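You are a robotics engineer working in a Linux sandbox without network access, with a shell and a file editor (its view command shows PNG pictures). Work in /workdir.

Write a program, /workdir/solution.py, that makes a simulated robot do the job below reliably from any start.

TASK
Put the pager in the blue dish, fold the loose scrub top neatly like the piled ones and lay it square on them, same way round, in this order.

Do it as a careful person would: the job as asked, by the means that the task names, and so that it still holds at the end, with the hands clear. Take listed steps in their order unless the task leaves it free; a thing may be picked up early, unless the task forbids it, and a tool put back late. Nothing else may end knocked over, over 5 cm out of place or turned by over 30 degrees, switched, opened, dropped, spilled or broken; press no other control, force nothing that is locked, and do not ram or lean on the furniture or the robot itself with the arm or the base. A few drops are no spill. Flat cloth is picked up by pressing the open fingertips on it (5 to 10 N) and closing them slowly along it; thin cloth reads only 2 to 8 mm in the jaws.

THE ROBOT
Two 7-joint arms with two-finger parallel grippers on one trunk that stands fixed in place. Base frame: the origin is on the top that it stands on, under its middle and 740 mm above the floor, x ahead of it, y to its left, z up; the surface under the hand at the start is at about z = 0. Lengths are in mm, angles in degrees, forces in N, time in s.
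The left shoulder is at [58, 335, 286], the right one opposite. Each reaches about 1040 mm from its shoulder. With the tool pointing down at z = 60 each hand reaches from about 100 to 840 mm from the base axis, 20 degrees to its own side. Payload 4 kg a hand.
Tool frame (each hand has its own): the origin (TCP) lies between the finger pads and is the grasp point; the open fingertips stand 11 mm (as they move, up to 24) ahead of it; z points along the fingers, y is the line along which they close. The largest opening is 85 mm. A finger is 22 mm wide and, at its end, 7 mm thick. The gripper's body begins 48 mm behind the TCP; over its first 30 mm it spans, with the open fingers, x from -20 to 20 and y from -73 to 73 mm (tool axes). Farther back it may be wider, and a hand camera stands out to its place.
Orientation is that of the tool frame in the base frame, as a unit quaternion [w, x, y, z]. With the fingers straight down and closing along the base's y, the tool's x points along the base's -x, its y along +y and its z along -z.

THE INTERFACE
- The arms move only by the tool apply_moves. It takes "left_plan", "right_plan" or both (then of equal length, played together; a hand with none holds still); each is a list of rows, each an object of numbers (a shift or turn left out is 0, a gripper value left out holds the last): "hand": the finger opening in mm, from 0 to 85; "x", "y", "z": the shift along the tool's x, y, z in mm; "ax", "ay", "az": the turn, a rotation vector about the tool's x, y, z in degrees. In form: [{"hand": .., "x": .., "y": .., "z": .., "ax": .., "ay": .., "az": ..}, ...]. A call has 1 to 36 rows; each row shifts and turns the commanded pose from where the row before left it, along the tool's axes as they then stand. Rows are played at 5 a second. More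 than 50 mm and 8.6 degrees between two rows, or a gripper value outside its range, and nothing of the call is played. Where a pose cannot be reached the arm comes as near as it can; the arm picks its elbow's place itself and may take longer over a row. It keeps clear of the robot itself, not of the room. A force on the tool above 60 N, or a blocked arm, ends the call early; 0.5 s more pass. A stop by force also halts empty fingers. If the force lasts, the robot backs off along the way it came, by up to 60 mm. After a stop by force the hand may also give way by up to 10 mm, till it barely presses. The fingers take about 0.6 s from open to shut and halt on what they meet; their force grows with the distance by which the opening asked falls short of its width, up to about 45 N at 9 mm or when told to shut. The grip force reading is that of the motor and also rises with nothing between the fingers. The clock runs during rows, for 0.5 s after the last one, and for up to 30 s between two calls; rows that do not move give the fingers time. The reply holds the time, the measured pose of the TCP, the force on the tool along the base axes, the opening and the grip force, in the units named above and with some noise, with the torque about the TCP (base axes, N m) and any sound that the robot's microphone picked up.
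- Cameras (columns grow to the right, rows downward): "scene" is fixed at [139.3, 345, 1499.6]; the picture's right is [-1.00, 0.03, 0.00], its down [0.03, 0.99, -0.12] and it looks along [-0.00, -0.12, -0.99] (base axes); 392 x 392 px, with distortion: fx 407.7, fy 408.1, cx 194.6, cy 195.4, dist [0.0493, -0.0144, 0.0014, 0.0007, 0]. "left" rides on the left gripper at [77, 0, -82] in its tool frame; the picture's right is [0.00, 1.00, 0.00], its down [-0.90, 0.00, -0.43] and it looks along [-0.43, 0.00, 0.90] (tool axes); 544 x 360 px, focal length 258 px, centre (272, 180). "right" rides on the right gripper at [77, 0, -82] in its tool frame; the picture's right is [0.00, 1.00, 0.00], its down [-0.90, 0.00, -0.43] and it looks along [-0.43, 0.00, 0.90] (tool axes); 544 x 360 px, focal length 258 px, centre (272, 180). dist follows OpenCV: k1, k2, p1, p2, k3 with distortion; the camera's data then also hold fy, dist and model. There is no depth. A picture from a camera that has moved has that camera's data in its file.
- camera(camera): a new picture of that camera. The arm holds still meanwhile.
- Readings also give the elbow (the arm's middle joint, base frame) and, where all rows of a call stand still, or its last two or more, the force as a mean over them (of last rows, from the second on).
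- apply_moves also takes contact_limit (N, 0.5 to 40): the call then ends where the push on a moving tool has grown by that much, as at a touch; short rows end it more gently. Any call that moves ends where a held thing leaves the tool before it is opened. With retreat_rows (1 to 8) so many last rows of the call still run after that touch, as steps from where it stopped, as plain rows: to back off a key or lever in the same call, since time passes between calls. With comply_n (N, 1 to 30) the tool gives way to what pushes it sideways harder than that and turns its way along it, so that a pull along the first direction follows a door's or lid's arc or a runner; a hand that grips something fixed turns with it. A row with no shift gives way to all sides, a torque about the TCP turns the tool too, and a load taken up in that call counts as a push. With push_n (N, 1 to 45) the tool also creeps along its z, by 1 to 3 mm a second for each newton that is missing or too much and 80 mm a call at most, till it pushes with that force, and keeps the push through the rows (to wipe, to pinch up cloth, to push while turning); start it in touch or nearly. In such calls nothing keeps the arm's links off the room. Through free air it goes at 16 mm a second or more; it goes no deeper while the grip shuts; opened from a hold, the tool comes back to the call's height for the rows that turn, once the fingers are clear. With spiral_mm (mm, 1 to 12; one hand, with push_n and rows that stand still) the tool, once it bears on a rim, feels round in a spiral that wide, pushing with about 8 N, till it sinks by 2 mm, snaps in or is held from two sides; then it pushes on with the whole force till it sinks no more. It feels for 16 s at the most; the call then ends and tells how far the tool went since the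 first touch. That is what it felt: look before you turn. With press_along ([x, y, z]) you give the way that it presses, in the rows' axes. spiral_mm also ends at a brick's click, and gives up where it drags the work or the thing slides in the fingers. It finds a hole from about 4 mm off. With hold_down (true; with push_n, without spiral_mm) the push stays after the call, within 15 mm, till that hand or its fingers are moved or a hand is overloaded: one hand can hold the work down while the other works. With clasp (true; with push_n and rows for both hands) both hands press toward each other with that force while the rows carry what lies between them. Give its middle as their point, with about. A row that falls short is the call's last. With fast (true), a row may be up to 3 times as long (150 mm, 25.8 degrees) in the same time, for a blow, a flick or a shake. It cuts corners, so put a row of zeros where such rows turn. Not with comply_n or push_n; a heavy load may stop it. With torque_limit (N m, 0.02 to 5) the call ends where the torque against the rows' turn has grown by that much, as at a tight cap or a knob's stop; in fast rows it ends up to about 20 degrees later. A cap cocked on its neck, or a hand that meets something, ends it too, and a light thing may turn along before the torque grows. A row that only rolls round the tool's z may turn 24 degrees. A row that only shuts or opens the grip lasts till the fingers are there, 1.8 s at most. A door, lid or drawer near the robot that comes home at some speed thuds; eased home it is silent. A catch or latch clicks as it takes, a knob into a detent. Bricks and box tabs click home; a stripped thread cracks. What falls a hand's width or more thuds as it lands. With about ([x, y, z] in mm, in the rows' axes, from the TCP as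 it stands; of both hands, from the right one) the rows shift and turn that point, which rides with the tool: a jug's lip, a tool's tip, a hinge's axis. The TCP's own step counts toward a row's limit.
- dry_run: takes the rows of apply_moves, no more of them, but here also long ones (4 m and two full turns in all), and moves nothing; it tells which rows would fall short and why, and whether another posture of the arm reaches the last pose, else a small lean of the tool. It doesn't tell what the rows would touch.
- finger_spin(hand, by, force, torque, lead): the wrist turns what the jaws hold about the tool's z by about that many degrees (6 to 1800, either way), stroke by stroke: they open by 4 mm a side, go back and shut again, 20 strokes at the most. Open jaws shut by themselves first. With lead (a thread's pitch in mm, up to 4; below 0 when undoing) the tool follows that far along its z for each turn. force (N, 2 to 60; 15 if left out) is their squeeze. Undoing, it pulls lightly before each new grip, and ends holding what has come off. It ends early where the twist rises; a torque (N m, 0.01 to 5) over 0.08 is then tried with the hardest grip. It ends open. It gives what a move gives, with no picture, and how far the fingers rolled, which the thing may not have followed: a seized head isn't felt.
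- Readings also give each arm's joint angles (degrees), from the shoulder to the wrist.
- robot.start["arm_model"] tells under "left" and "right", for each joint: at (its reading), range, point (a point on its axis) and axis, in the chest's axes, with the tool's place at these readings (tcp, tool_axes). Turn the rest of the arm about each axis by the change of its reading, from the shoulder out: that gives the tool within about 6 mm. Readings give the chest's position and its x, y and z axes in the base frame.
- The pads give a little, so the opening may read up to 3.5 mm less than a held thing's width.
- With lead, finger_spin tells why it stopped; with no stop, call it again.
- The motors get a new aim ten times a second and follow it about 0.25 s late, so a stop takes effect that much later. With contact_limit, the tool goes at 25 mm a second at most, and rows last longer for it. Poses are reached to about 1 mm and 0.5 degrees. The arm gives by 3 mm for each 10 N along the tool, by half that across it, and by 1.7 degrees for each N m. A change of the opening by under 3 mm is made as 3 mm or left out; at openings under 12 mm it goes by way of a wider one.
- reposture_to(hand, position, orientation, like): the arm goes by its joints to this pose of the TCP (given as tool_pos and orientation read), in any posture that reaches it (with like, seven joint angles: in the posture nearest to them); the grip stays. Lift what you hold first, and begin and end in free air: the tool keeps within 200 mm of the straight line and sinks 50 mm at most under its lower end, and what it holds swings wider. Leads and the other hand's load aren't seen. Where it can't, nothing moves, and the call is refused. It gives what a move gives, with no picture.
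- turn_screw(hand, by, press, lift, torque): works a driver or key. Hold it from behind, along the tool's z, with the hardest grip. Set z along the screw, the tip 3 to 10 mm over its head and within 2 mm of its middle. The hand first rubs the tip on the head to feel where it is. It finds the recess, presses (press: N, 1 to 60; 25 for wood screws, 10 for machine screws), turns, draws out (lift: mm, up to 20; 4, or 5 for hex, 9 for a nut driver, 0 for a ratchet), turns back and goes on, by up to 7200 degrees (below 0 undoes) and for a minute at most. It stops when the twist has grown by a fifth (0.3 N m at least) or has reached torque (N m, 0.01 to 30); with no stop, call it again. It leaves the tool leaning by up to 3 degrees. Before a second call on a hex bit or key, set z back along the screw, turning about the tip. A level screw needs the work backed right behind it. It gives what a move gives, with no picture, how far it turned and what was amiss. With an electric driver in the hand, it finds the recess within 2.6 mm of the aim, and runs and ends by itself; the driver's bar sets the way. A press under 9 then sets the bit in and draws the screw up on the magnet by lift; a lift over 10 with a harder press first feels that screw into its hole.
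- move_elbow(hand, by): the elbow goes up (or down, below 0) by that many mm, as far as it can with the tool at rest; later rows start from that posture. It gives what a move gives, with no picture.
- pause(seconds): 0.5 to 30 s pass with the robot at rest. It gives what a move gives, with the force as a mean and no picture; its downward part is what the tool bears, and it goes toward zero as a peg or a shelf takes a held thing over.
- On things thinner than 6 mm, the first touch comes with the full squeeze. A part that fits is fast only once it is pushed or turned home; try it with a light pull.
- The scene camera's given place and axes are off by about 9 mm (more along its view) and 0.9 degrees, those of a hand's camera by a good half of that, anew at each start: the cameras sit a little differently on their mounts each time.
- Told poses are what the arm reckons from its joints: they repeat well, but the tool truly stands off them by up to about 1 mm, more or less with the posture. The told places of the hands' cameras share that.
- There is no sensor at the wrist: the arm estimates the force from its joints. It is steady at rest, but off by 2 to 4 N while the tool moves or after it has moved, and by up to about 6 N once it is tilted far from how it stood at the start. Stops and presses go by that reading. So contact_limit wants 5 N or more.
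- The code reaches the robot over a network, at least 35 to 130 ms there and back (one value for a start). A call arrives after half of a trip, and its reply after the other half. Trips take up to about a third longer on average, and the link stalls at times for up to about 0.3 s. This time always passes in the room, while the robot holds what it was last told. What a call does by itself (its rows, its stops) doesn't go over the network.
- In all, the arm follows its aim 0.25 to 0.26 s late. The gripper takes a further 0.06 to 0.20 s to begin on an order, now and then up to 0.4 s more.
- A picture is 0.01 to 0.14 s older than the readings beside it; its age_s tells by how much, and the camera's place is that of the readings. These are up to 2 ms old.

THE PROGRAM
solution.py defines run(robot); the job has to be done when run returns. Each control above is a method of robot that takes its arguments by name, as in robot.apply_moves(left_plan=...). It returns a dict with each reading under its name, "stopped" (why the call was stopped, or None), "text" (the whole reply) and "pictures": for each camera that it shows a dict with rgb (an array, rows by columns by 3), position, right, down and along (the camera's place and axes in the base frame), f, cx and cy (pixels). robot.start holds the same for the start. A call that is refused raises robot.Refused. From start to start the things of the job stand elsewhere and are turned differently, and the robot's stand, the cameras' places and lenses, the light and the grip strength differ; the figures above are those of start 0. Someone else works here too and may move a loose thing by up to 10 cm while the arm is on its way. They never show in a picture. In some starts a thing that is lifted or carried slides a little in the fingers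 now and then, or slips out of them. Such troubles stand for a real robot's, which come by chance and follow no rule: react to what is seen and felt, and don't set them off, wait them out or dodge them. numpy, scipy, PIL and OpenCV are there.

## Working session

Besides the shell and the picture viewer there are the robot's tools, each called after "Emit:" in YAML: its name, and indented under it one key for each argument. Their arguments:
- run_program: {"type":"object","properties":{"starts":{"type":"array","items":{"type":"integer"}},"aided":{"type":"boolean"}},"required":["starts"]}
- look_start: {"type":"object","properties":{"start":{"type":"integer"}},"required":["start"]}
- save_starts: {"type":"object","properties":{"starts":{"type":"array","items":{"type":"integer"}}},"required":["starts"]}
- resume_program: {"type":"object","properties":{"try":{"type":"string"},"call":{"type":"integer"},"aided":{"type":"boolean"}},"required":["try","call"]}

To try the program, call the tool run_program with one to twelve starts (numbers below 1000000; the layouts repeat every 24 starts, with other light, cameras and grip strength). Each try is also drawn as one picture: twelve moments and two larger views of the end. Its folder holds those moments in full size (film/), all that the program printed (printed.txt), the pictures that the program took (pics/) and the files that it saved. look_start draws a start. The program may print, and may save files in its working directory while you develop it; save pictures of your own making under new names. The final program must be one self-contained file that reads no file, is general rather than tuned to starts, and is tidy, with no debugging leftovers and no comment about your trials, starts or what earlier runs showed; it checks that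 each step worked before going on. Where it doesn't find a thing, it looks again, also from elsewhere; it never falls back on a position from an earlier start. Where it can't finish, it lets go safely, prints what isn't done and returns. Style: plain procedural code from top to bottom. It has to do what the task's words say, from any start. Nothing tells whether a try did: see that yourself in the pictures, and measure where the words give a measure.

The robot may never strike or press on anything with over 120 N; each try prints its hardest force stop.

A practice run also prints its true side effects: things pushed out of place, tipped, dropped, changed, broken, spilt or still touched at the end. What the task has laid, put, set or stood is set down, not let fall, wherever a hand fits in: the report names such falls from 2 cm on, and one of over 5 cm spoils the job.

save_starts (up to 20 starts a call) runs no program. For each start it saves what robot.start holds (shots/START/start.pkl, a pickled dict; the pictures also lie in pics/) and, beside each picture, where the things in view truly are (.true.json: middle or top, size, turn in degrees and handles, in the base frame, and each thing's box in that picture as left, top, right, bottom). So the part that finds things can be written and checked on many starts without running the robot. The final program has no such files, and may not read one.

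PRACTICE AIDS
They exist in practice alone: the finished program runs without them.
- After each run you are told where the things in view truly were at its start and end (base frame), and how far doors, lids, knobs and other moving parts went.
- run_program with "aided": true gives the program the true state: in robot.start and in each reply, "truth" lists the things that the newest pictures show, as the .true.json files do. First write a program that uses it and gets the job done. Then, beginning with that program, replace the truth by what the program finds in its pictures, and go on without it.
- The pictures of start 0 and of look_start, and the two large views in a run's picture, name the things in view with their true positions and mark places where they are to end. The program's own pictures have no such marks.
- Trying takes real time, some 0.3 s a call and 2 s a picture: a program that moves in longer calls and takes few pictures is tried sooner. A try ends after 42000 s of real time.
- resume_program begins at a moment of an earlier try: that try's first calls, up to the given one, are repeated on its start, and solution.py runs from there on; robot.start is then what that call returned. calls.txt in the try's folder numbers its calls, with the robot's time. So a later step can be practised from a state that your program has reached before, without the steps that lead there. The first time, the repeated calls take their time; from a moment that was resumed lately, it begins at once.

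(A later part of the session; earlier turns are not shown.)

Emit:
run_program:
  starts: [332,333,334,335,336,337]

```text
start 332: the program ran to its end; ended at 256 s after 105 calls; force stops 0; side effects: none; picture: runs/106_start332/film.png
truly, at the start (base frame, mm): pager middle [114.0, -29.0, 10.0], turned 87.0 degrees; dish top [208.0, 620.0, 4.0], turned 112.0 degrees; teal scrub top middle [287.0, 248.0, 7.0], its own corners (two of the hem, then the upper outer ends) [[528.0, 398.0, 2.0], [353.0, -66.0, 2.0], [369.0, -54.0, 5.0], [234.0, 306.0, 9.0]], the middle of its top edge [468.0, 317.0, 6.0], 49% lying open; blue dish middle [208.0, 620.0, 13.0], turned 112.0 degrees
truly, at the end (base frame, mm): pager middle [209.0, 620.0, 14.0], turned -68.0 degrees; dish top [208.0, 620.0, 4.0], turned 112.0 degrees; teal scrub top middle [416.0, -306.0, 70.0], its own corners (two of the hem, then the upper outer ends) [[296.0, -346.0, 72.0], [280.0, -248.0, 68.0], [369.0, -347.0, 78.0], [320.0, -415.0, 71.0]], the middle of its top edge [242.0, -298.0, 61.0], 28% lying open; folded teal scrub top middle [398.0, -302.0, 49.0], turned 90.0 degrees; folded teal scrub top middle [388.0, -298.0, 29.0], turned 91.0 degrees; folded teal scrub top middle [381.0, -301.0, 9.0], turned 89.0 degrees
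The pager is in the dish and the folded top lies on the pile.

start 333: the program ran to its end; ended at 242 s after 95 calls; force stops 0; side effects: none; picture: runs/106_start333/film.png
truly, at the start (base frame, mm): pager middle [174.0, -117.0, 10.0], turned 79.0 degrees; dish top [435.0, 658.0, 4.0], turned 53.0 degrees; teal scrub top middle [331.0, 283.0, 7.0], its own corners (two of the hem, then the upper outer ends) [[587.0, 407.0, 2.0], [363.0, -36.0, 2.0], [380.0, -26.0, 5.0], [285.0, 347.0, 9.0]], the middle of its top edge [519.0, 333.0, 6.0], 49% lying open; blue dish middle [435.0, 658.0, 13.0], turned 53.0 degrees
truly, at the end (base frame, mm): pager middle [435.0, 657.0, 14.0], turned -126.0 degrees; dish top [435.0, 658.0, 4.0], turned 53.0 degrees; teal scrub top middle [378.0, -295.0, 71.0], its own corners (two of the hem, then the upper outer ends) [[260.0, -393.0, 72.0], [242.0, -249.0, 67.0], [314.0, -348.0, 74.0], [295.0, -397.0, 76.0]], the middle of its top edge [203.0, -325.0, 61.0], 29% lying open; folded teal scrub top middle [367.0, -296.0, 49.0], turned 97.0 degrees; folded teal scrub top middle [358.0, -297.0, 29.0], turned 98.0 degrees; folded teal scrub top middle [353.0, -304.0, 9.0], turned 95.0 degrees
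The pager is in the dish and the folded top lies on the pile.

start 334: the program ran to its end; ended at 241 s after 97 calls; force stops 0; side effects: none; picture: runs/106_start334/film.png
truly, at the start (base frame, mm): pager middle [78.0, -157.0, 10.0], turned -135.0 degrees; dish top [421.0, 606.0, 4.0], turned 59.0 degrees; teal scrub top middle [327.0, 241.0, 7.0], its own corners (two of the hem, then the upper outer ends) [[579.0, 374.0, 2.0], [370.0, -76.0, 2.0], [387.0, -66.0, 5.0], [279.0, 303.0, 9.0]], the middle of its top edge [513.0, 298.0, 6.0], 49% lying open; blue dish middle [421.0, 606.0, 13.0], turned 59.0 degrees; folded teal scrub top middle [400.0, -301.0, 49.0], turned 90.0 degrees; folded teal scrub top middle [391.0, -297.0, 29.0], turned 91.0 degrees; folded teal scrub top middle [384.0, -300.0, 9.0], turned 88.0 degrees
truly, at the end (base frame, mm): pager middle [425.0, 609.0, 14.0], turned 59.0 degrees; dish top [422.0, 606.0, 4.0], turned 59.0 degrees; teal scrub top middle [415.0, -311.0, 71.0], its own corners (two of the hem, then the upper outer ends) [[284.0, -361.0, 66.0], [298.0, -258.0, 69.0], [335.0, -351.0, 78.0], [313.0, -406.0, 75.0]], the middle of its top edge [231.0, -311.0, 61.0], 29% lying open; folded teal scrub top middle [400.0, -301.0, 49.0], turned 90.0 degrees; folded teal scrub top middle [391.0, -297.0, 29.0], turned 91.0 degrees; folded teal scrub top middle [384.0, -300.0, 9.0], turned 88.0 degrees
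The pager is in the dish and the folded top lies on the pile.

start 335: the program ran to its end; ended at 225 s after 97 calls; force stops 0; side effects: none; picture: runs/106_start335/film.png
truly, at the start (base frame, mm): pager middle [174.0, -60.0, 10.0], turned 106.0 degrees; dish top [284.0, 668.0, 4.0], turned 72.0 degrees; teal scrub top middle [327.0, 241.0, 7.0], its own corners (two of the hem, then the upper outer ends) [[579.0, 374.0, 2.0], [370.0, -76.0, 2.0], [387.0, -66.0, 5.0], [279.0, 303.0, 9.0]], the middle of its top edge [513.0, 298.0, 6.0], 49% lying open; blue dish middle [284.0, 668.0, 13.0], turned 72.0 degrees; folded teal scrub top middle [393.0, -304.0, 49.0], turned 88.0 degrees; folded teal scrub top middle [383.0, -298.0, 29.0], turned 89.0 degrees; folded teal scrub top middle [377.0, -300.0, 9.0], turned 87.0 degrees
truly, at the end (base frame, mm): pager middle [283.0, 669.0, 14.0], turned -108.0 degrees; dish top [284.0, 668.0, 4.0], turned 72.0 degrees; teal scrub top middle [403.0, -310.0, 70.0], its own corners (two of the hem, then the upper outer ends) [[264.0, -359.0, 66.0], [265.0, -240.0, 66.0], [329.0, -359.0, 77.0], [312.0, -404.0, 69.0]], the middle of its top edge [224.0, -293.0, 61.0], 29% lying open; folded teal scrub top middle [393.0, -304.0, 49.0], turned 88.0 degrees; folded teal scrub top middle [383.0, -298.0, 29.0], turned 89.0 degrees; folded teal scrub top middle [377.0, -300.0, 9.0], turned 87.0 degrees
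The pager is in the dish and the folded top lies on the pile.

start 336: the program ran to its end; ended at 223 s after 98 calls; force stops 0; side effects: none; picture: runs/106_start336/film.png
truly, at the start (base frame, mm): pager middle [153.0, -58.0, 10.0], turned 83.0 degrees; dish top [181.0, 627.0, 4.0], turned 62.0 degrees; teal scrub top middle [327.0, 242.0, 7.0], its own corners (two of the hem, then the upper outer ends) [[578.0, 374.0, 2.0], [370.0, -76.0, 2.0], [387.0, -66.0, 5.0], [279.0, 303.0, 9.0]], the middle of its top edge [513.0, 298.0, 6.0], 49% lying open; folded teal scrub top middle [349.0, -310.0, 49.0], turned 95.0 degrees; folded teal scrub top middle [340.0, -312.0, 29.0], turned 96.0 degrees; blue dish middle [181.0, 627.0, 13.0], turned 62.0 degrees; folded teal scrub top middle [334.0, -316.0, 9.0], turned 93.0 degrees
truly, at the end (base frame, mm): teal scrub top middle [356.0, -317.0, 71.0], its own corners (two of the hem, then the upper outer ends) [[215.0, -378.0, 69.0], [207.0, -263.0, 69.0], [311.0, -365.0, 76.0], [277.0, -426.0, 68.0]], the middle of its top edge [181.0, -315.0, 61.0], 28% lying open; folded teal scrub top middle [349.0, -310.0, 49.0], turned 95.0 degrees; folded teal scrub top middle [340.0, -312.0, 29.0], turned 96.0 degrees; folded teal scrub top middle [334.0, -316.0, 9.0], turned 93.0 degrees
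The pager is in the dish and the folded top lies on the pile.

start 337: the program ran to its end; ended at 232 s after 101 calls; force stops 0; side effects: none; picture: runs/106_start337/film.png
truly, at the start (base frame, mm): pager middle [182.0, -93.0, 10.0], turned 125.0 degrees; dish top [234.0, 628.0, 4.0], turned 78.0 degrees; teal scrub top middle [327.0, 241.0, 7.0], its own corners (two of the hem, then the upper outer ends) [[579.0, 374.0, 2.0], [370.0, -76.0, 2.0], [387.0, -66.0, 5.0], [279.0, 303.0, 9.0]], the middle of its top edge [513.0, 298.0, 6.0], 49% lying open; blue dish middle [234.0, 628.0, 13.0], turned 78.0 degrees
truly, at the end (base frame, mm): pager middle [234.0, 629.0, 14.0], turned -101.0 degrees; dish top [234.0, 628.0, 4.0], turned 78.0 degrees; teal scrub top middle [398.0, -336.0, 70.0], its own corners (two of the hem, then the upper outer ends) [[286.0, -405.0, 65.0], [281.0, -273.0, 67.0], [325.0, -388.0, 79.0], [296.0, -447.0, 71.0]], the middle of its top edge [228.0, -333.0, 64.0], 29% lying open; folded teal scrub top middle [379.0, -333.0, 49.0], turned 93.0 degrees; folded teal scrub top middle [369.0, -333.0, 29.0], turned 94.0 degrees; folded teal scrub top middle [364.0, -336.0, 9.0], turned 91.0 degrees; long red sample tube middle [497.0, -545.0, 59.0], turned 90.0 degrees
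The pager is in the dish and the folded top lies on the pile.
```

```bash
cd /workdir; python3 dev/fin.py 106_start332:398,-302,90 106_start333:367,-296,97 106_start334:400,-301,90; cp dev/t.png dev/t1.png;  python3 dev/fin.py 106_start335:393,-304,88 106_start336:349,-310,95 106_start337:379,-333,93; python3 -c "
import cv2,numpy as np
cv2.imwrite('dev/t.png',np.vstack([cv2.imread('dev/t1.png'),cv2.imread('dev/t.png')]))"
```

```text
106_start332 seen-true [0.5 0.5] 0.6
   pile x -178..176 y -139..141 | fold -177 left 136/141 right -139/-138 | L 354 W 280
   end  x -186..180 y -142..148 | fold -183 left 145/142 right -141/-136 | L 366 W 290
106_start333 seen-true [ 3.5 -3.2] 0.3
   pile x -178..176 y -140..141 | fold -177 left 135/140 right -138/-139 | L 354 W 281
   end  x -176..186 y -154..143 | fold -175 left 139/142 right -151/-138 | L 362 W 298
106_start334 seen-true [ 4.6 -2.6] 0.6
   pile x -179..177 y -139..142 | fold -177 left 135/141 right -139/-139 | L 356 W 281
   end  x -185..184 y -138..153 | fold -181 left 153/143 right -136/-135 | L 369 W 291
106_start335 seen-true [ 4.4 -0.4] 0.7
   pile x -179..178 y -141..142 | fold -177 left 135/141 right -140/-139 | L 356 W 282
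   end  x -180..187 y -145..152 | fold -171 left 151/142 right -139/-142 | L 367 W 297
106_start336 seen-true [ 1.  -5.1] 0.1
   pile x -178..177 y -140..140 | fold -177 left 136/139 right -138/-139 | L 355 W 280
   end  x -171..185 y -143..155 | fold -170 left 152/143 right -134/-141 | L 356 W 298
106_start337 seen-true [0.  3.5] 0.4
   pile x -178..177 y -140..141 | fold -177 left 136/140 right -139/-139 | L 355 W 281
   end  x -187..185 y -149..145 | fold -186 left 142/140 right -148/-136 | L 372 W 295
```

View /workdir/dev/t.png

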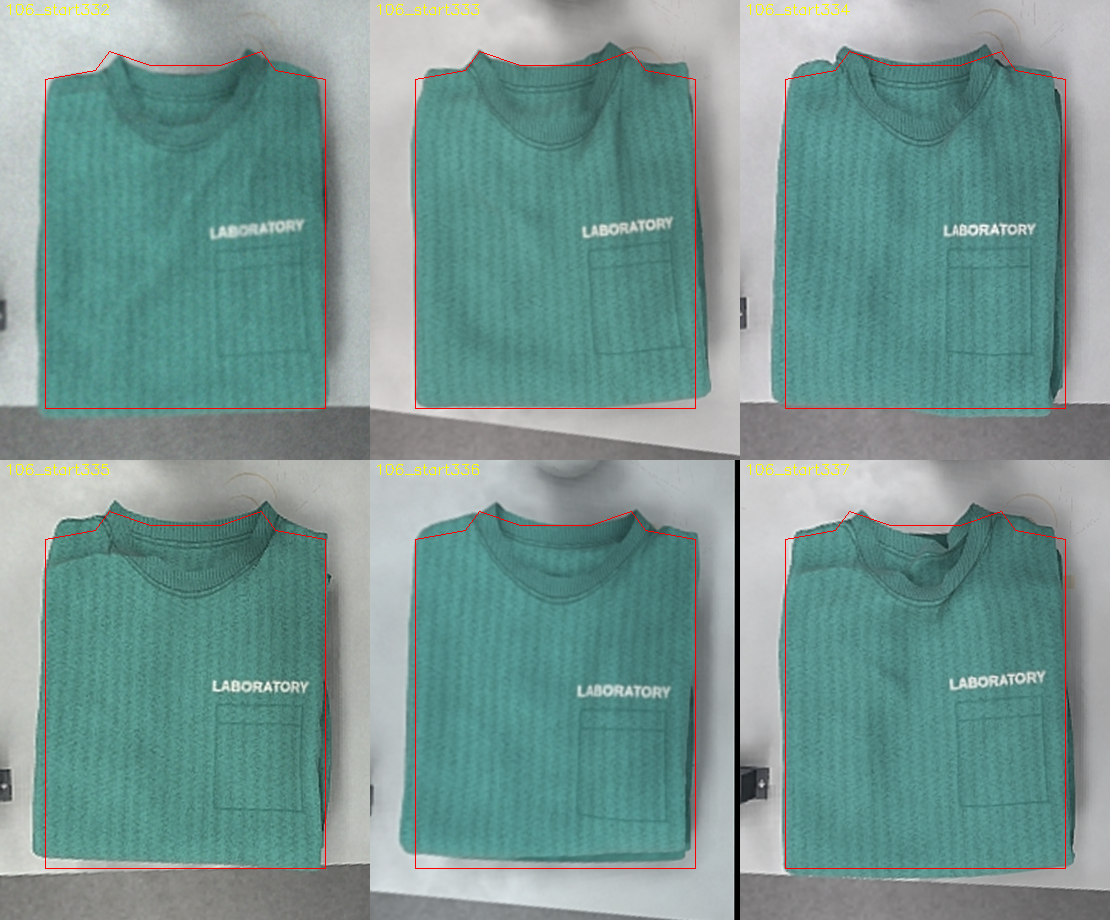

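View /workdir/runs/106_start336/film.png

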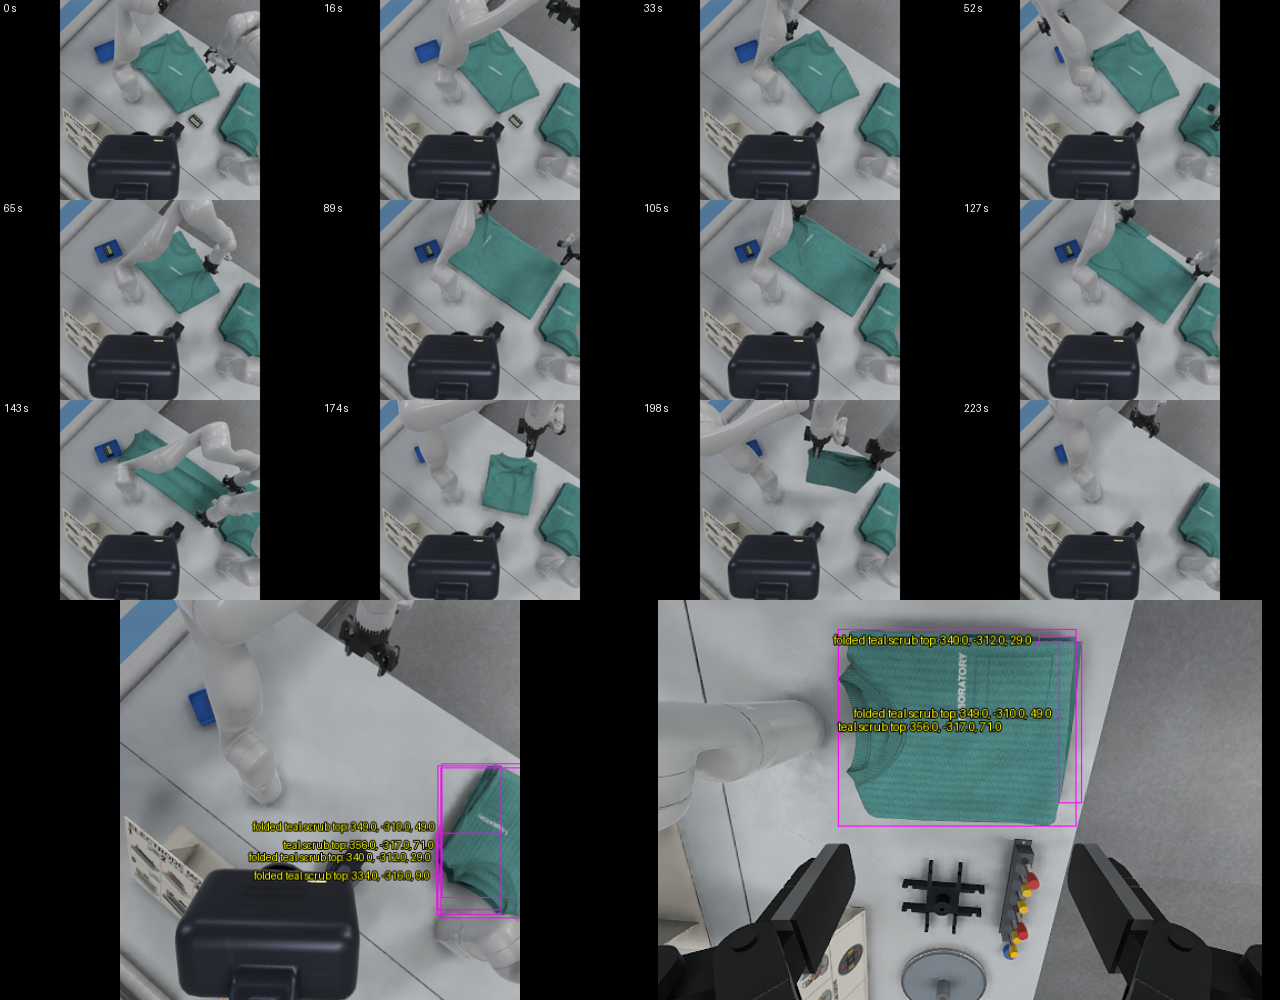

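Emit:
run_program:
  starts: [338,339,340,341,342,343]

```text
start 338: the program ran to its end; ended at 142 s after 62 calls; force stops 0; side effects: none; picture: runs/107_start338/film.png
truly, at the start (base frame, mm): pager middle [195.0, -60.0, 10.0], turned 152.0 degrees; dish top [279.0, 610.0, 4.0], turned 97.0 degrees; teal scrub top middle [321.0, 258.0, 7.0], its own corners (two of the hem, then the upper outer ends) [[571.0, 393.0, 2.0], [367.0, -59.0, 2.0], [383.0, -48.0, 5.0], [272.0, 319.0, 9.0]], the middle of its top edge [506.0, 316.0, 6.0], 49% lying open; blue dish middle [279.0, 610.0, 13.0], turned 97.0 degrees; folded teal scrub top middle [398.0, -302.0, 49.0], turned 90.0 degrees; folded teal scrub top middle [388.0, -298.0, 29.0], turned 91.0 degrees
truly, at the end (base frame, mm): pager middle [282.0, 611.0, 14.0], turned -84.0 degrees; dish top [279.0, 610.0, 4.0], turned 97.0 degrees; teal scrub top middle [372.0, 273.0, 5.0], its own corners (two of the hem, then the upper outer ends) [[548.0, -39.0, 22.0], [252.0, -86.0, 5.0], [362.0, 458.0, 10.0], [617.0, 458.0, -40.0]], the middle of its top edge [289.0, 552.0, 11.0], 76% lying open; folded teal scrub top middle [398.0, -302.0, 49.0], turned 90.0 degrees; folded teal scrub top middle [388.0, -298.0, 29.0], turned 91.0 degrees; folded teal scrub top middle [381.0, -301.0, 9.0], turned 89.0 degrees; blue dish middle [279.0, 610.0, 13.0], turned 97.0 degrees
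Stopped: it slipped out of the fingers. Not done: folding its far side, folding it across, turning the packet, laying it on the pile, checking that it lies square.

start 339: the program ran to its end; ended at 265 s after 110 calls; force stops 0; side effects: none; picture: runs/107_start339/film.png
truly, at the start (base frame, mm): pager middle [439.0, -435.0, 10.0], turned -171.0 degrees; dish top [124.0, 208.0, 4.0], turned 150.0 degrees; teal scrub top middle [343.0, -93.0, 7.0], its own corners (two of the hem, then the upper outer ends) [[428.0, 178.0, 2.0], [598.0, -287.0, 2.0], [603.0, -268.0, 5.0], [266.0, -83.0, 9.0]], the middle of its top edge [435.0, 78.0, 6.0], 49% lying open; folded teal scrub top middle [774.0, -484.0, 49.0], turned 141.0 degrees; folded teal scrub top middle [770.0, -492.0, 29.0], turned 142.0 degrees; folded teal scrub top middle [769.0, -498.0, 9.0], turned 139.0 degrees
truly, at the end (base frame, mm): pager middle [125.0, 210.0, 14.0], turned 151.0 degrees; dish top [124.0, 210.0, 4.0], turned 150.0 degrees; teal scrub top middle [785.0, -458.0, 72.0], its own corners (two of the hem, then the upper outer ends) [[780.0, -568.0, 76.0], [692.0, -498.0, 69.0], [796.0, -509.0, 75.0], [831.0, -512.0, 77.0]], the middle of its top edge [667.0, -597.0, 61.0], 30% lying open; folded teal scrub top middle [774.0, -484.0, 49.0], turned 141.0 degrees; folded teal scrub top middle [770.0, -492.0, 29.0], turned 142.0 degrees; folded teal scrub top middle [769.0, -498.0, 9.0], turned 139.0 degrees
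The pager is in the dish and the folded top lies on the pile.

start 340: the program ran to its end; ended at 236 s after 95 calls; force stops 0; side effects: none; picture: runs/107_start340/film.png
truly, at the start (base frame, mm): pager middle [280.0, -104.0, 10.0], turned 110.0 degrees; dish top [383.0, 651.0, 4.0], turned 117.0 degrees; teal scrub top middle [327.0, 242.0, 7.0], its own corners (two of the hem, then the upper outer ends) [[578.0, 374.0, 2.0], [370.0, -76.0, 2.0], [387.0, -66.0, 5.0], [279.0, 303.0, 9.0]], the middle of its top edge [513.0, 298.0, 6.0], 49% lying open; blue dish middle [383.0, 651.0, 13.0], turned 117.0 degrees; folded teal scrub top middle [358.0, -318.0, 49.0], turned 99.0 degrees; folded teal scrub top middle [350.0, -317.0, 29.0], turned 100.0 degrees; folded teal scrub top middle [345.0, -327.0, 9.0], turned 97.0 degrees
truly, at the end (base frame, mm): pager middle [381.0, 651.0, 14.0], turned -63.0 degrees; dish top [384.0, 651.0, 4.0], turned 117.0 degrees; teal scrub top middle [356.0, -321.0, 71.0], its own corners (two of the hem, then the upper outer ends) [[231.0, -399.0, 67.0], [211.0, -292.0, 64.0], [310.0, -380.0, 75.0], [277.0, -410.0, 68.0]], the middle of its top edge [204.0, -319.0, 60.0], 28% lying open; folded teal scrub top middle [358.0, -318.0, 49.0], turned 99.0 degrees; folded teal scrub top middle [350.0, -317.0, 29.0], turned 100.0 degrees; folded teal scrub top middle [345.0, -327.0, 9.0], turned 97.0 degrees
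The pager is in the dish and the folded top lies on the pile.

start 341: the program ran to its end; ended at 263 s after 101 calls; force stops 0; side effects: none; picture: runs/107_start341/film.png
truly, at the start (base frame, mm): pager middle [109.0, -15.0, 10.0], turned 80.0 degrees; dish top [390.0, 648.0, 4.0], turned 68.0 degrees; teal scrub top middle [298.0, 258.0, 7.0], its own corners (two of the hem, then the upper outer ends) [[549.0, 391.0, 2.0], [341.0, -59.0, 2.0], [358.0, -48.0, 5.0], [250.0, 320.0, 9.0]], the middle of its top edge [484.0, 315.0, 6.0], 49% lying open; blue dish middle [390.0, 648.0, 13.0], turned 68.0 degrees
truly, at the end (base frame, mm): pager middle [390.0, 651.0, 14.0], turned -113.0 degrees; dish top [391.0, 648.0, 4.0], turned 68.0 degrees; teal scrub top middle [388.0, -328.0, 71.0], its own corners (two of the hem, then the upper outer ends) [[254.0, -383.0, 65.0], [248.0, -266.0, 66.0], [326.0, -368.0, 87.0], [308.0, -429.0, 69.0]], the middle of its top edge [222.0, -302.0, 61.0], 27% lying open; folded teal scrub top middle [382.0, -334.0, 49.0], turned 86.0 degrees; folded teal scrub top middle [372.0, -325.0, 29.0], turned 87.0 degrees; folded teal scrub top middle [367.0, -327.0, 9.0], turned 84.0 degrees; long red sample tube middle [497.0, -545.0, 59.0], turned 90.0 degrees
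The pager is in the dish and the folded top lies on the pile.

start 342: the program ran to its end; ended at 239 s after 100 calls; force stops 0; side effects: none; picture: runs/107_start342/film.png
truly, at the start (base frame, mm): pager middle [127.0, -61.0, 10.0], turned 81.0 degrees; dish top [180.0, 608.0, 4.0], turned 120.0 degrees; teal scrub top middle [301.0, 279.0, 7.0], its own corners (two of the hem, then the upper outer ends) [[549.0, 418.0, 2.0], [353.0, -38.0, 2.0], [370.0, -26.0, 5.0], [251.0, 339.0, 9.0]], the middle of its top edge [485.0, 340.0, 6.0], 49% lying open; blue dish middle [180.0, 608.0, 13.0], turned 120.0 degrees; folded teal scrub top middle [358.0, -327.0, 49.0], turned 92.0 degrees; folded teal scrub top middle [349.0, -325.0, 29.0], turned 93.0 degrees; folded teal scrub top middle [343.0, -328.0, 9.0], turned 90.0 degrees
truly, at the end (base frame, mm): pager middle [180.0, 607.0, 14.0], turned -59.0 degrees; dish top [180.0, 608.0, 4.0], turned 120.0 degrees; teal scrub top middle [366.0, -328.0, 71.0], its own corners (two of the hem, then the upper outer ends) [[240.0, -409.0, 65.0], [267.0, -225.0, 69.0], [318.0, -372.0, 73.0], [284.0, -441.0, 71.0]], the middle of its top edge [196.0, -329.0, 61.0], 28% lying open; folded teal scrub top middle [358.0, -327.0, 49.0], turned 92.0 degrees; folded teal scrub top middle [349.0, -325.0, 29.0], turned 93.0 degrees; folded teal scrub top middle [343.0, -328.0, 9.0], turned 90.0 degrees
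Stopped: the top does not lie square on the pile. Not done: checking that it lies square.

start 343: the program ran to its end; ended at 250 s after 99 calls; force stops 0; side effects: none; picture: runs/107_start343/film.png
truly, at the start (base frame, mm): pager middle [163.0, -39.0, 10.0], turned 100.0 degrees; dish top [388.0, 634.0, 4.0], turned 120.0 degrees; teal scrub top middle [324.0, 268.0, 7.0], its own corners (two of the hem, then the upper outer ends) [[580.0, 392.0, 2.0], [357.0, -51.0, 2.0], [374.0, -40.0, 5.0], [278.0, 331.0, 9.0]], the middle of its top edge [512.0, 319.0, 6.0], 48% lying open; blue dish middle [388.0, 634.0, 13.0], turned 120.0 degrees; folded teal scrub top middle [365.0, -313.0, 49.0], turned 94.0 degrees; folded teal scrub top middle [356.0, -314.0, 29.0], turned 95.0 degrees; folded teal scrub top middle [351.0, -318.0, 9.0], turned 93.0 degrees
truly, at the end (base frame, mm): pager middle [390.0, 635.0, 14.0], turned -60.0 degrees; dish top [389.0, 634.0, 4.0], turned 120.0 degrees; teal scrub top middle [376.0, -319.0, 71.0], its own corners (two of the hem, then the upper outer ends) [[256.0, -408.0, 72.0], [251.0, -238.0, 72.0], [326.0, -365.0, 75.0], [286.0, -410.0, 72.0]], the middle of its top edge [200.0, -322.0, 71.0], 30% lying open; folded teal scrub top middle [365.0, -313.0, 49.0], turned 94.0 degrees; folded teal scrub top middle [356.0, -314.0, 29.0], turned 95.0 degrees; folded teal scrub top middle [351.0, -318.0, 9.0], turned 93.0 degrees
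The pager is in the dish and the folded top lies on the pile.
```

```bash
cd /workdir; python3 dev/fin.py 107_start339:774,-484,141 107_start340:358,-318,99 107_start341:382,-334,86; cp dev/t.png dev/t1.png;  python3 dev/fin.py 107_start342:358,-327,92 107_start343:365,-313,94 107_start343:365,-313,94; python3 -c "
import cv2,numpy as np
cv2.imwrite('dev/t.png',np.vstack([cv2.imread('dev/t1.png'),cv2.imread('dev/t.png')]))"; tail -14 runs/107_start338/calls.txt; ls runs/107_start338 runs/107_start338/pics | head -60
```

```text
107_start339 seen-true [-0.  -5.1] 0.0
   pile x -179..176 y -142..146 | fold -177 left 141/145 right -141/-140 | L 355 W 288
   end  x -192..175 y -155..154 | fold -189 left 145/143 right -153/-143 | L 367 W 308
107_start340 seen-true [ 2.4 -6.1] 0.4
   pile x -178..177 y -140..141 | fold -177 left 135/140 right -139/-138 | L 355 W 281
   end  x -171..195 y -144..149 | fold -169 left 148/138 right -139/-142 | L 366 W 293
107_start341 seen-true [ 0.5 -6.9] -0.0
   pile x -178..177 y -140..140 | fold -177 left 137/140 right -138/-139 | L 355 W 280
   end  x -171..188 y -152..132 | fold -170 left 130/131 right -150/-144 | L 359 W 283
107_start342 seen-true [3.1 0.8] 0.0
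   pile x -178..176 y -140..140 | fold -177 left 136/140 right -138/-139 | L 354 W 280
   end  x -176..192 y -147..145 | fold -170 left 140/143 right -146/-143 | L 368 W 291
107_start343 seen-true [-0.7  2.4] 0.6
   pile x -178..178 y -141..142 | fold -177 left 136/141 right -140/-138 | L 356 W 282
   end  x -181..191 y -141..158 | fold -179 left 153/143 right -137/-139 | L 372 W 298
107_start343 seen-true [-0.7  2.4] 0.6
   pile x -178..178 y -141..142 | fold -177 left 136/141 right -140/-138 | L 356 W 282
   end  x -181..191 y -141..158 | fold -179 left 153/143 right -137/-139 | L 372 W 298
49 120.1 s apply_moves
50 120.2 s camera
51 120.4 s camera
52 123.2 s apply_moves
53 127.0 s apply_moves
54 127.8 s apply_moves
55 129.4 s apply_moves
56 133.2 s apply_moves
57 134.0 s apply_moves
58 135.6 s apply_moves
59 138.3 s apply_moves
60 139.1 s apply_moves
61 141.1 s apply_moves
62 142.4 s apply_moves
runs/107_start338:
calls.txt
film
film.png
pics
printed.txt
solution.py

runs/107_start338/pics:
000_left.json
000_left.png
000_right.json
000_right.png
000_scene.json
000_scene.png
003_left.json
003_left.png
004_right.json
004_right.png
008_left.json
008_left.png
015_left.json
015_left.png
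022_left.json
022_left.png
024_left.json
024_left.png
027_right.json
027_right.png
034_left.json
034_left.png
040_right.json
040_right.png
053_left.json
053_left.png
054_right.json
054_right.png
067_left.json
067_left.png
068_right.json
068_right.png
```

View /workdir/dev/t.png

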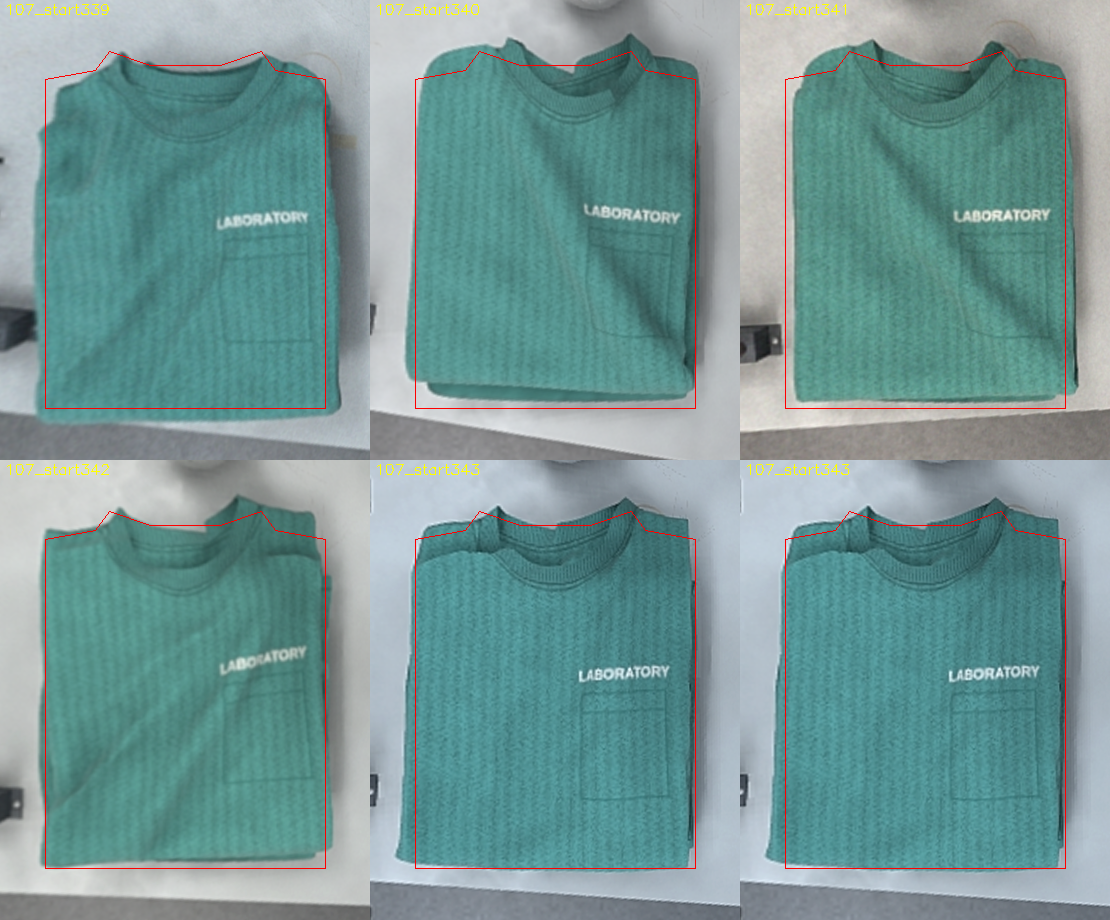

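View /workdir/runs/107_start338/film.png

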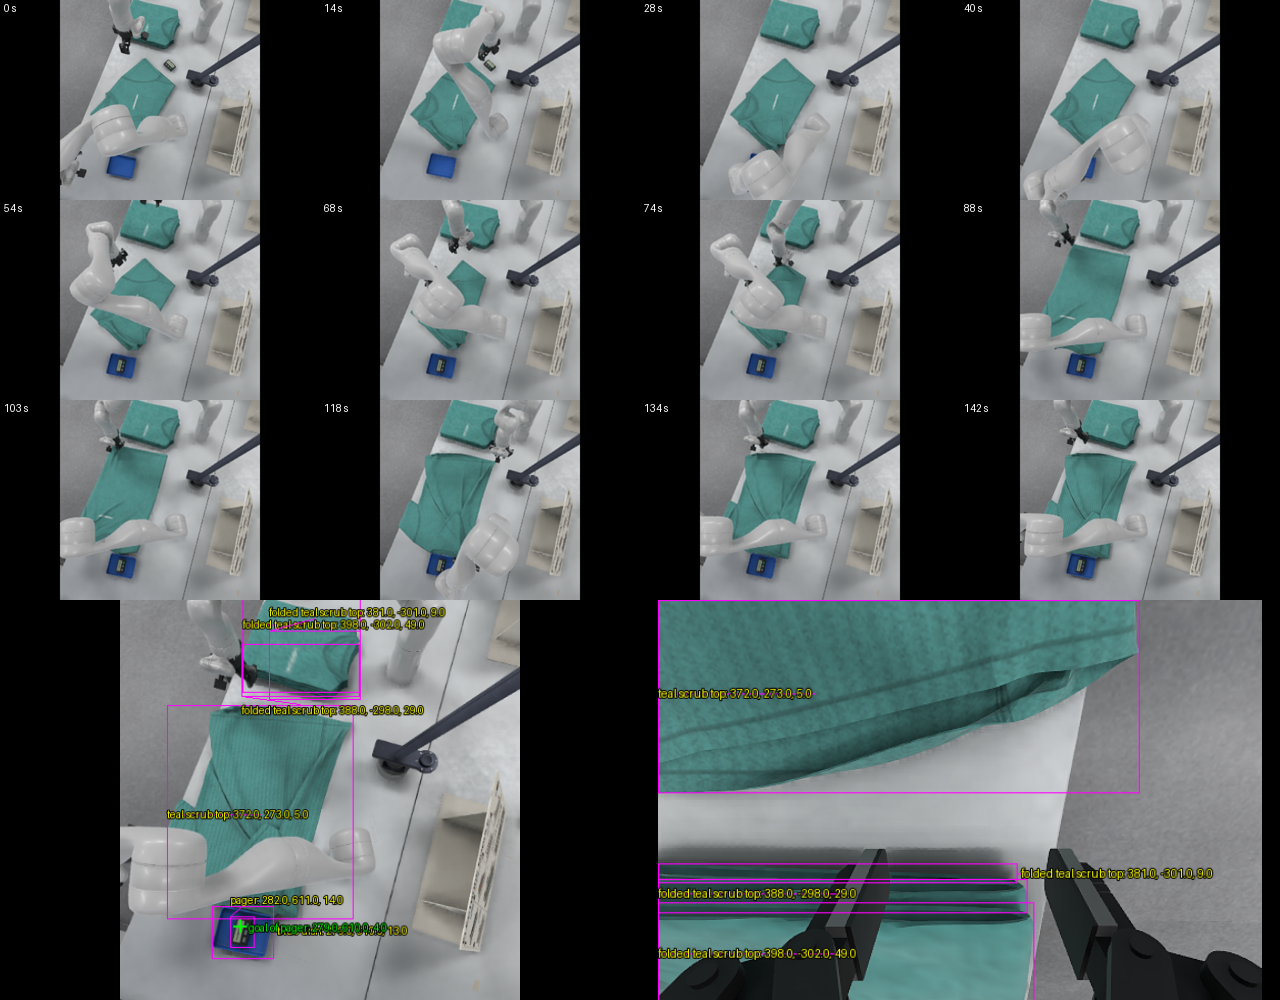

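```bash
cd /workdir; cat dev/stages.py; python3 dev/stages.py 107_start338 106_start332 107_start340 107_start342
```

```text
"""stages.py RUN.. : flat views (spread, turned over, strip) of final-build runs"""
import sys; runs=sys.argv[1:]; sys.argv=['x']
exec(open('/workdir/dev/restate.py').read())
cols=[]
for run in runs:
    P=rebuild(run); os.chdir('/tmp')
    pairs=[(a[2],b[2]) for a,b in zip(P,P[1:]) if a[1]=='left' and b[1]=='right' and abs(a[3][0][2]-280)<12 and abs(b[3][0][2]-280)<12 and norm(a[3][0]-b[3][0])>420]
    def flat(pics,frame,z=4):
        X,Y=np.meshgrid(np.arange(60,-720,-2.),np.arange(260,-380,-2.),indexing='ij'); cells=to_base(frame,np.stack([X,Y],-1))
        for p in pics:
            for c in range(3): p['c%d'%c]=np.where(np.isnan(p['cloth']),np.nan,p['rgb'][...,c]*150./np.median(p['rgb'][...,1][p['cloth']>.5])).astype('f4')
        im=np.nan_to_num(np.stack([sample(pics,'c%d'%c,cells,z) for c in (2,1,0)],-1)).clip(0,255).astype('u1')
        im[360]=(0,0,255); return im
    body=(lane(135,666),facing(90))
    ims=[flat(pairs[-3],(lane(241,665),facing(90))),flat(pairs[-2],body),flat(pairs[-1],body)]
    neck=find_outline([pairs[-2][0]],"cloth",neck_outline(-250,60),body,4)
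    b=(neck[0],facing(90)); print(run,'lane',state['lane'],'ends',find_strip_end([pairs[-2][1]],b,(125,255)),'pile gap',round(float(min(off_pile(lane(x,0)) for x in range(0,400,40)))))
    cv2.putText(ims[0],run,(4,14),0,.5,(0,0,255),1); cols.append(np.vstack(ims))
cv2.imwrite('/workdir/dev/t.png',np.hstack(cols))Traceback (most recent call last):
  File "/workdir/dev/stages.py", line 15, in <module>
    ims=[flat(pairs[-3],(lane(241,665),facing(90))),flat(pairs[-2],body),flat(pairs[-1],body)]
              ~~~~~^^^^
IndexError: list index out of range
```

View /workdir/dev/t.png

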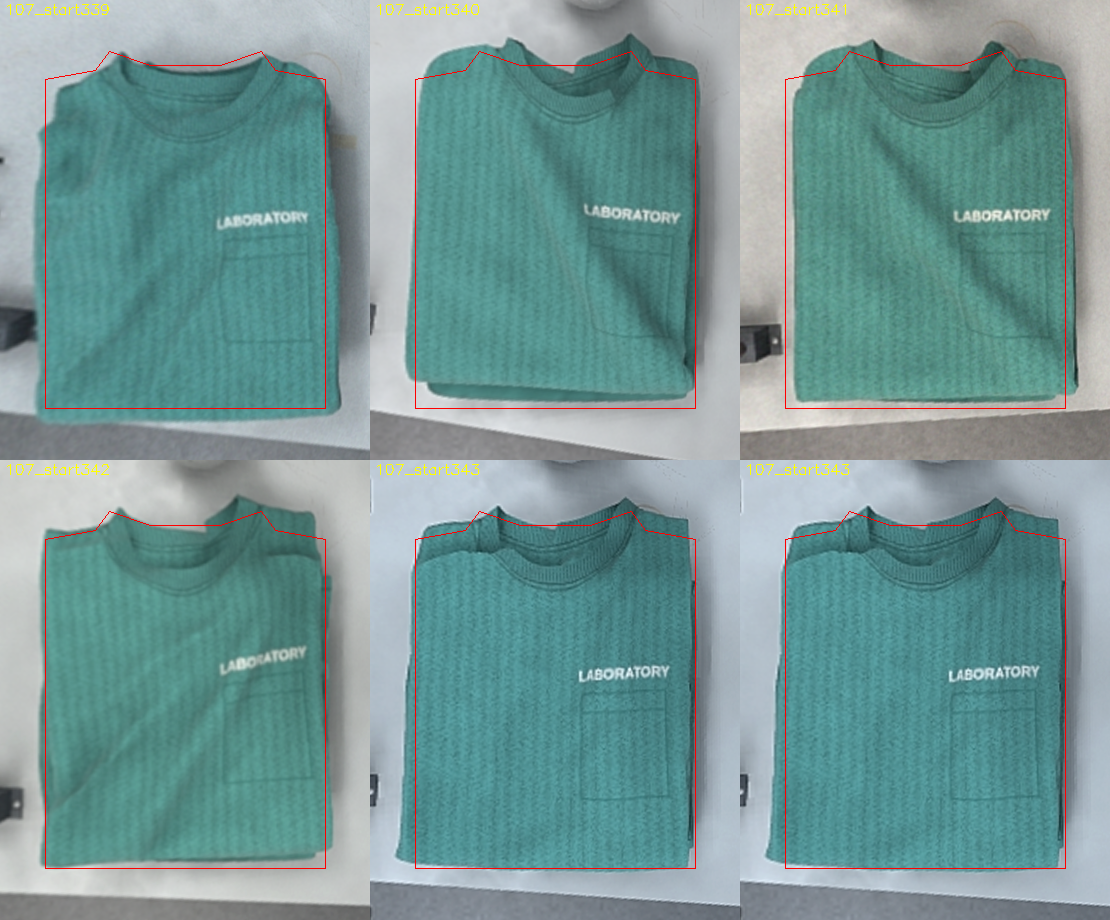

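```bash
cd /workdir; sed -e 's/ims=\[flat(pairs\[-3\],(lane(241,665),facing(90))),flat(pairs\[-2\],body),flat(pairs\[-1\],body)\]/ims=[flat(pairs[0],(lane(241,665),facing(90))),flat(pairs[1],body)]/' -e 's/pairs\[-2\]/pairs[1]/g' dev/stages.py > dev/stages2.py; python3 dev/stages2.py 107_start338 106_start332 106_start334 107_start340 107_start342; sed -n 40,52p runs/107_start338/calls.txt; ls runs/107_start338/film
```

```text
  outline cloth moved [-2.8 -2.5] 5.7 share 0.8
107_start338 lane (array([ 167., -111.]), 1.0) ends [array([-648.5,  130.5]), array([-660. , -244.5])] pile gap 51
  outline cloth moved [ 0.5 16.2] 2.2 share 1
106_start332 lane (array([ 173., -120.]), 2.0) ends [array([-660.5,  136.5]), array([-671.5, -240.5])] pile gap 45
  outline cloth moved [8.4 9.8] -1.2 share 0.89
106_start334 lane (array([ 167., -108.]), 1.0) ends [array([-668.5,  143.5]), array([-673.5, -233.5])] pile gap 51
  outline cloth moved [-5.8  8.3] 0.9 share 0.86
107_start340 lane (array([173., -99.]), 1.0) ends [array([-656. ,  142.5]), array([-664.5, -230.5])] pile gap 52
  outline cloth moved [-0.8  7.4] 2.5 share 1
107_start342 lane (array([ 167., -132.]), 0.0) ends [array([-663.5,  140.5]), array([-674.5, -234.5])] pile gap 48
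40 92.9 s camera
41 93.0 s camera
42 95.7 s apply_moves
43 103.3 s apply_moves
44 111.3 s apply_moves
45 113.6 s apply_moves
46 115.0 s apply_moves
47 116.4 s apply_moves
48 117.6 s apply_moves
49 120.1 s apply_moves
50 120.2 s camera
51 120.4 s camera
52 123.2 s apply_moves
00_0s.png
01_14s.png
02_28s.png
03_40s.png
04_54s.png
05_68s.png
06_74s.png
07_88s.png
08_103s.png
09_118s.png
10_134s.png
11_142s.png
```

View /workdir/dev/t.png

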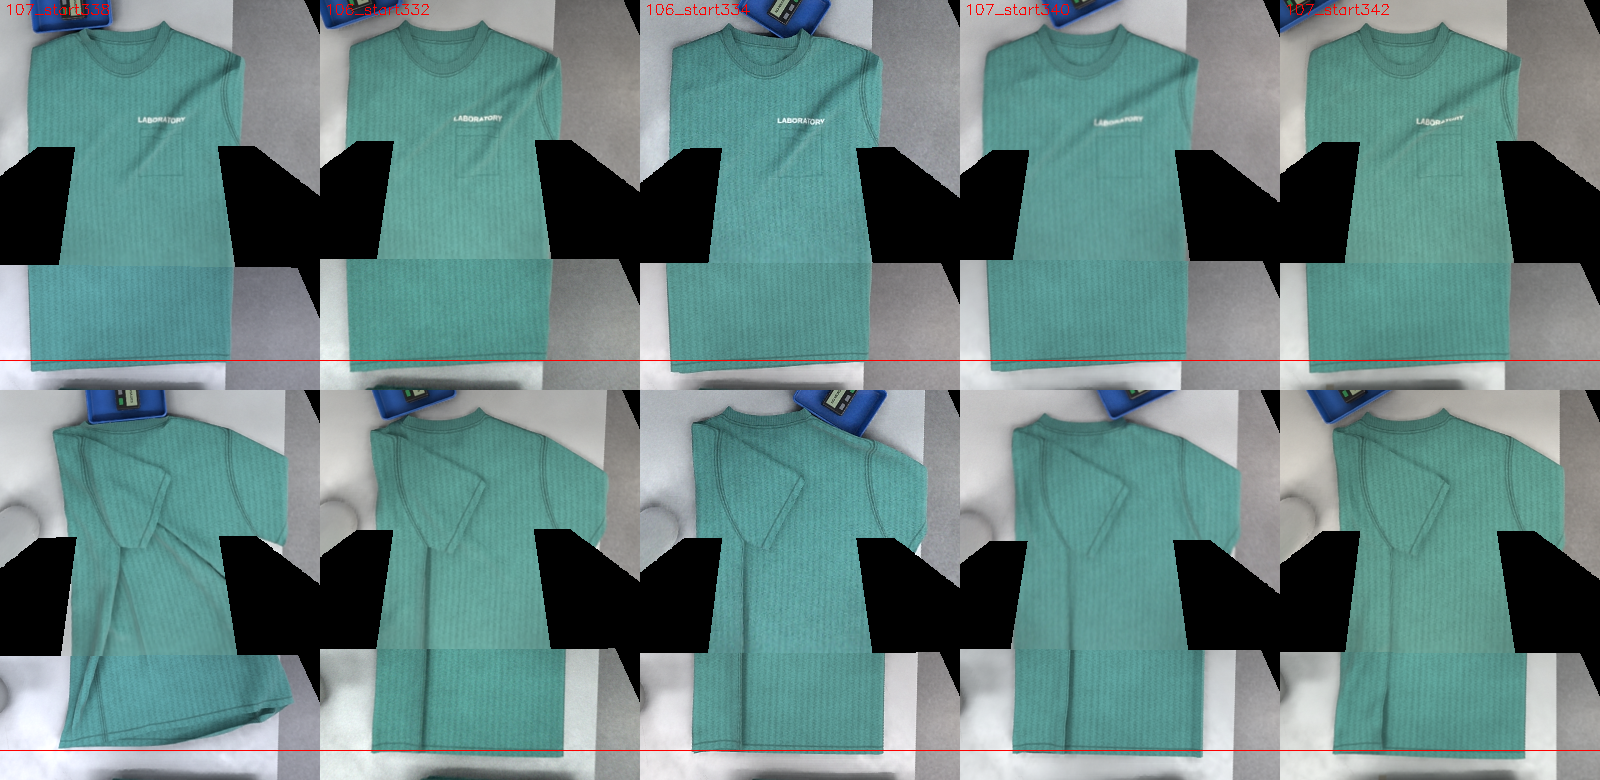

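```bash
cd /workdir; cat dev/restate.py | head -60; for r in 105_start329 105_start330 106_start332 106_start333 106_start334 106_start335 106_start336 106_start337 107_start338 107_start340 107_start341 107_start342 107_start343; do python3 - $r <<'E'
import sys
L=[l.split() for l in open(f'/workdir/runs/{sys.argv[1]}/calls.txt') if l[0].isdigit()]
idx=[i for i in range(1,len(L)-2) if L[i][3]=='camera' and L[i-1][3]=='camera' and float(L[i][1])>60]
print(sys.argv[1],[(L[i][0],[round(float(L[k+1][1])-float(L[k][1]),1) for k in range(i,i+4)]) for i in idx[:2]])
E
done
```

```text
"""restate.py RUN.. : rebuild state6.pk / state8.pk of a final-build run from its pictures (for debug resumes)"""
exec(open('/workdir/dev/off.py').read())
def pics_of(run):
    out=[]; E={'left':[],'right':[]}
    for f in sorted(glob.glob(f'/workdir/runs/{run}/pics/*.png')):
        h=f.split('_')[-1][:-4]
        if h=='scene' or '/000_' in f: continue
        p=raw(f); pose=tool_of(p)
        if len(E[h])<3:
            e=mount_error(p,pose,85.2)
            if e is not None: E[h].append(e)
        out.append((f.split('/')[-1],h,p,pose))
    return [(n,h,prepare(p,pose,85.2,np.median(E[h],0)),pose) for n,h,p,pose in out],E
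def rebuild(run):
    P,E=pics_of(run); S=[P[0][2],P[1][2]]; state.clear()
    state['mount errors']=E; state['edge']=find_table_edge(S); pile=find_pile(S,(450,0),850,50) or find_pile([q[2] for q in P[2:4]],(450,0),850,50)
    for n,h,p,pose in P[2:]:
        if h=='right' and 400<pose[0][2]<470:
            q=find_pile([p],pile[0],420,50)
            if q: pile=q; break
    set_room(state['edge'],pile); dish=find_dish(S,(450,0),850) or find_dish([q[2] for q in P[2:6]],(450,0),850)
    for n,h,p,pose in P[2:12]:
        if 200<pose[0][2]<240: dish=find_dish([p],dish[0] if dish else pose[0][:2],300) or dish
    state['dish']=dish; state['pile height']=57.5; set_lane(); state['body']=(lane(135,666),facing(90))
    return P
if __name__=='__main__' and sys.argv[0].endswith('restate.py'):
    for run in sys.argv[1:]:
        P=rebuild(run); print(run,state['lane'],state['side'],state['pile'])
        pickle.dump(dict(state),open(f'/workdir/runs/{run}/state6.pk','wb'))
        if state['side']<0: state['packet']=(room(-160,215),state['room'][1]+176)
        else: state['packet']=(room(-275,238),state['room'][1]+36)
        pickle.dump(dict(state),open(f'/workdir/runs/{run}/state8.pk','wb'))
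105_start329 [('42', [3.2, 7.6, 7.8, 2.1]), ('52', [2.9, 4.1, 3.2, 1.9])]
105_start330 [('42', [2.5, 7.9, 8.0, 2.6]), ('52', [2.8, 8.4, 4.8, 1.2])]
106_start332 [('52', [2.4, 7.6, 8.6, 2.1]), ('62', [2.9, 3.7, 3.2, 1.2])]
106_start333 [('42', [2.5, 8.4, 7.9, 3.2]), ('52', [2.9, 8.4, 4.1, 1.2])]
106_start334 [('43', [2.8, 8.1, 7.9, 2.4]), ('53', [2.9, 7.8, 4.0, 1.3])]
106_start335 [('43', [2.6, 7.6, 8.0, 2.2]), ('53', [2.9, 3.7, 4.0, 1.2])]
106_start336 [('45', [3.3, 7.8, 8.5, 2.3]), ('55', [2.8, 2.6, 3.6, 1.1])]
106_start337 [('45', [2.4, 3.3, 8.5, 2.3]), ('55', [2.8, 3.7, 4.0, 1.9])]
107_start338 [('41', [2.7, 7.6, 8.0, 2.3]), ('51', [2.8, 3.8, 0.8, 1.6])]
107_start340 [('42', [2.5, 8.4, 8.0, 2.2]), ('52', [2.9, 7.5, 4.1, 1.2])]
107_start341 [('46', [3.2, 8.4, 8.8, 2.2]), ('56', [2.9, 8.6, 3.7, 1.8])]
107_start342 [('46', [2.5, 3.5, 7.9, 3.1]), ('56', [2.8, 7.6, 3.6, 1.2])]
107_start343 [('45', [3.2, 8.4, 7.9, 2.2]), ('55', [3.1, 8.5, 4.0, 1.9])]
```

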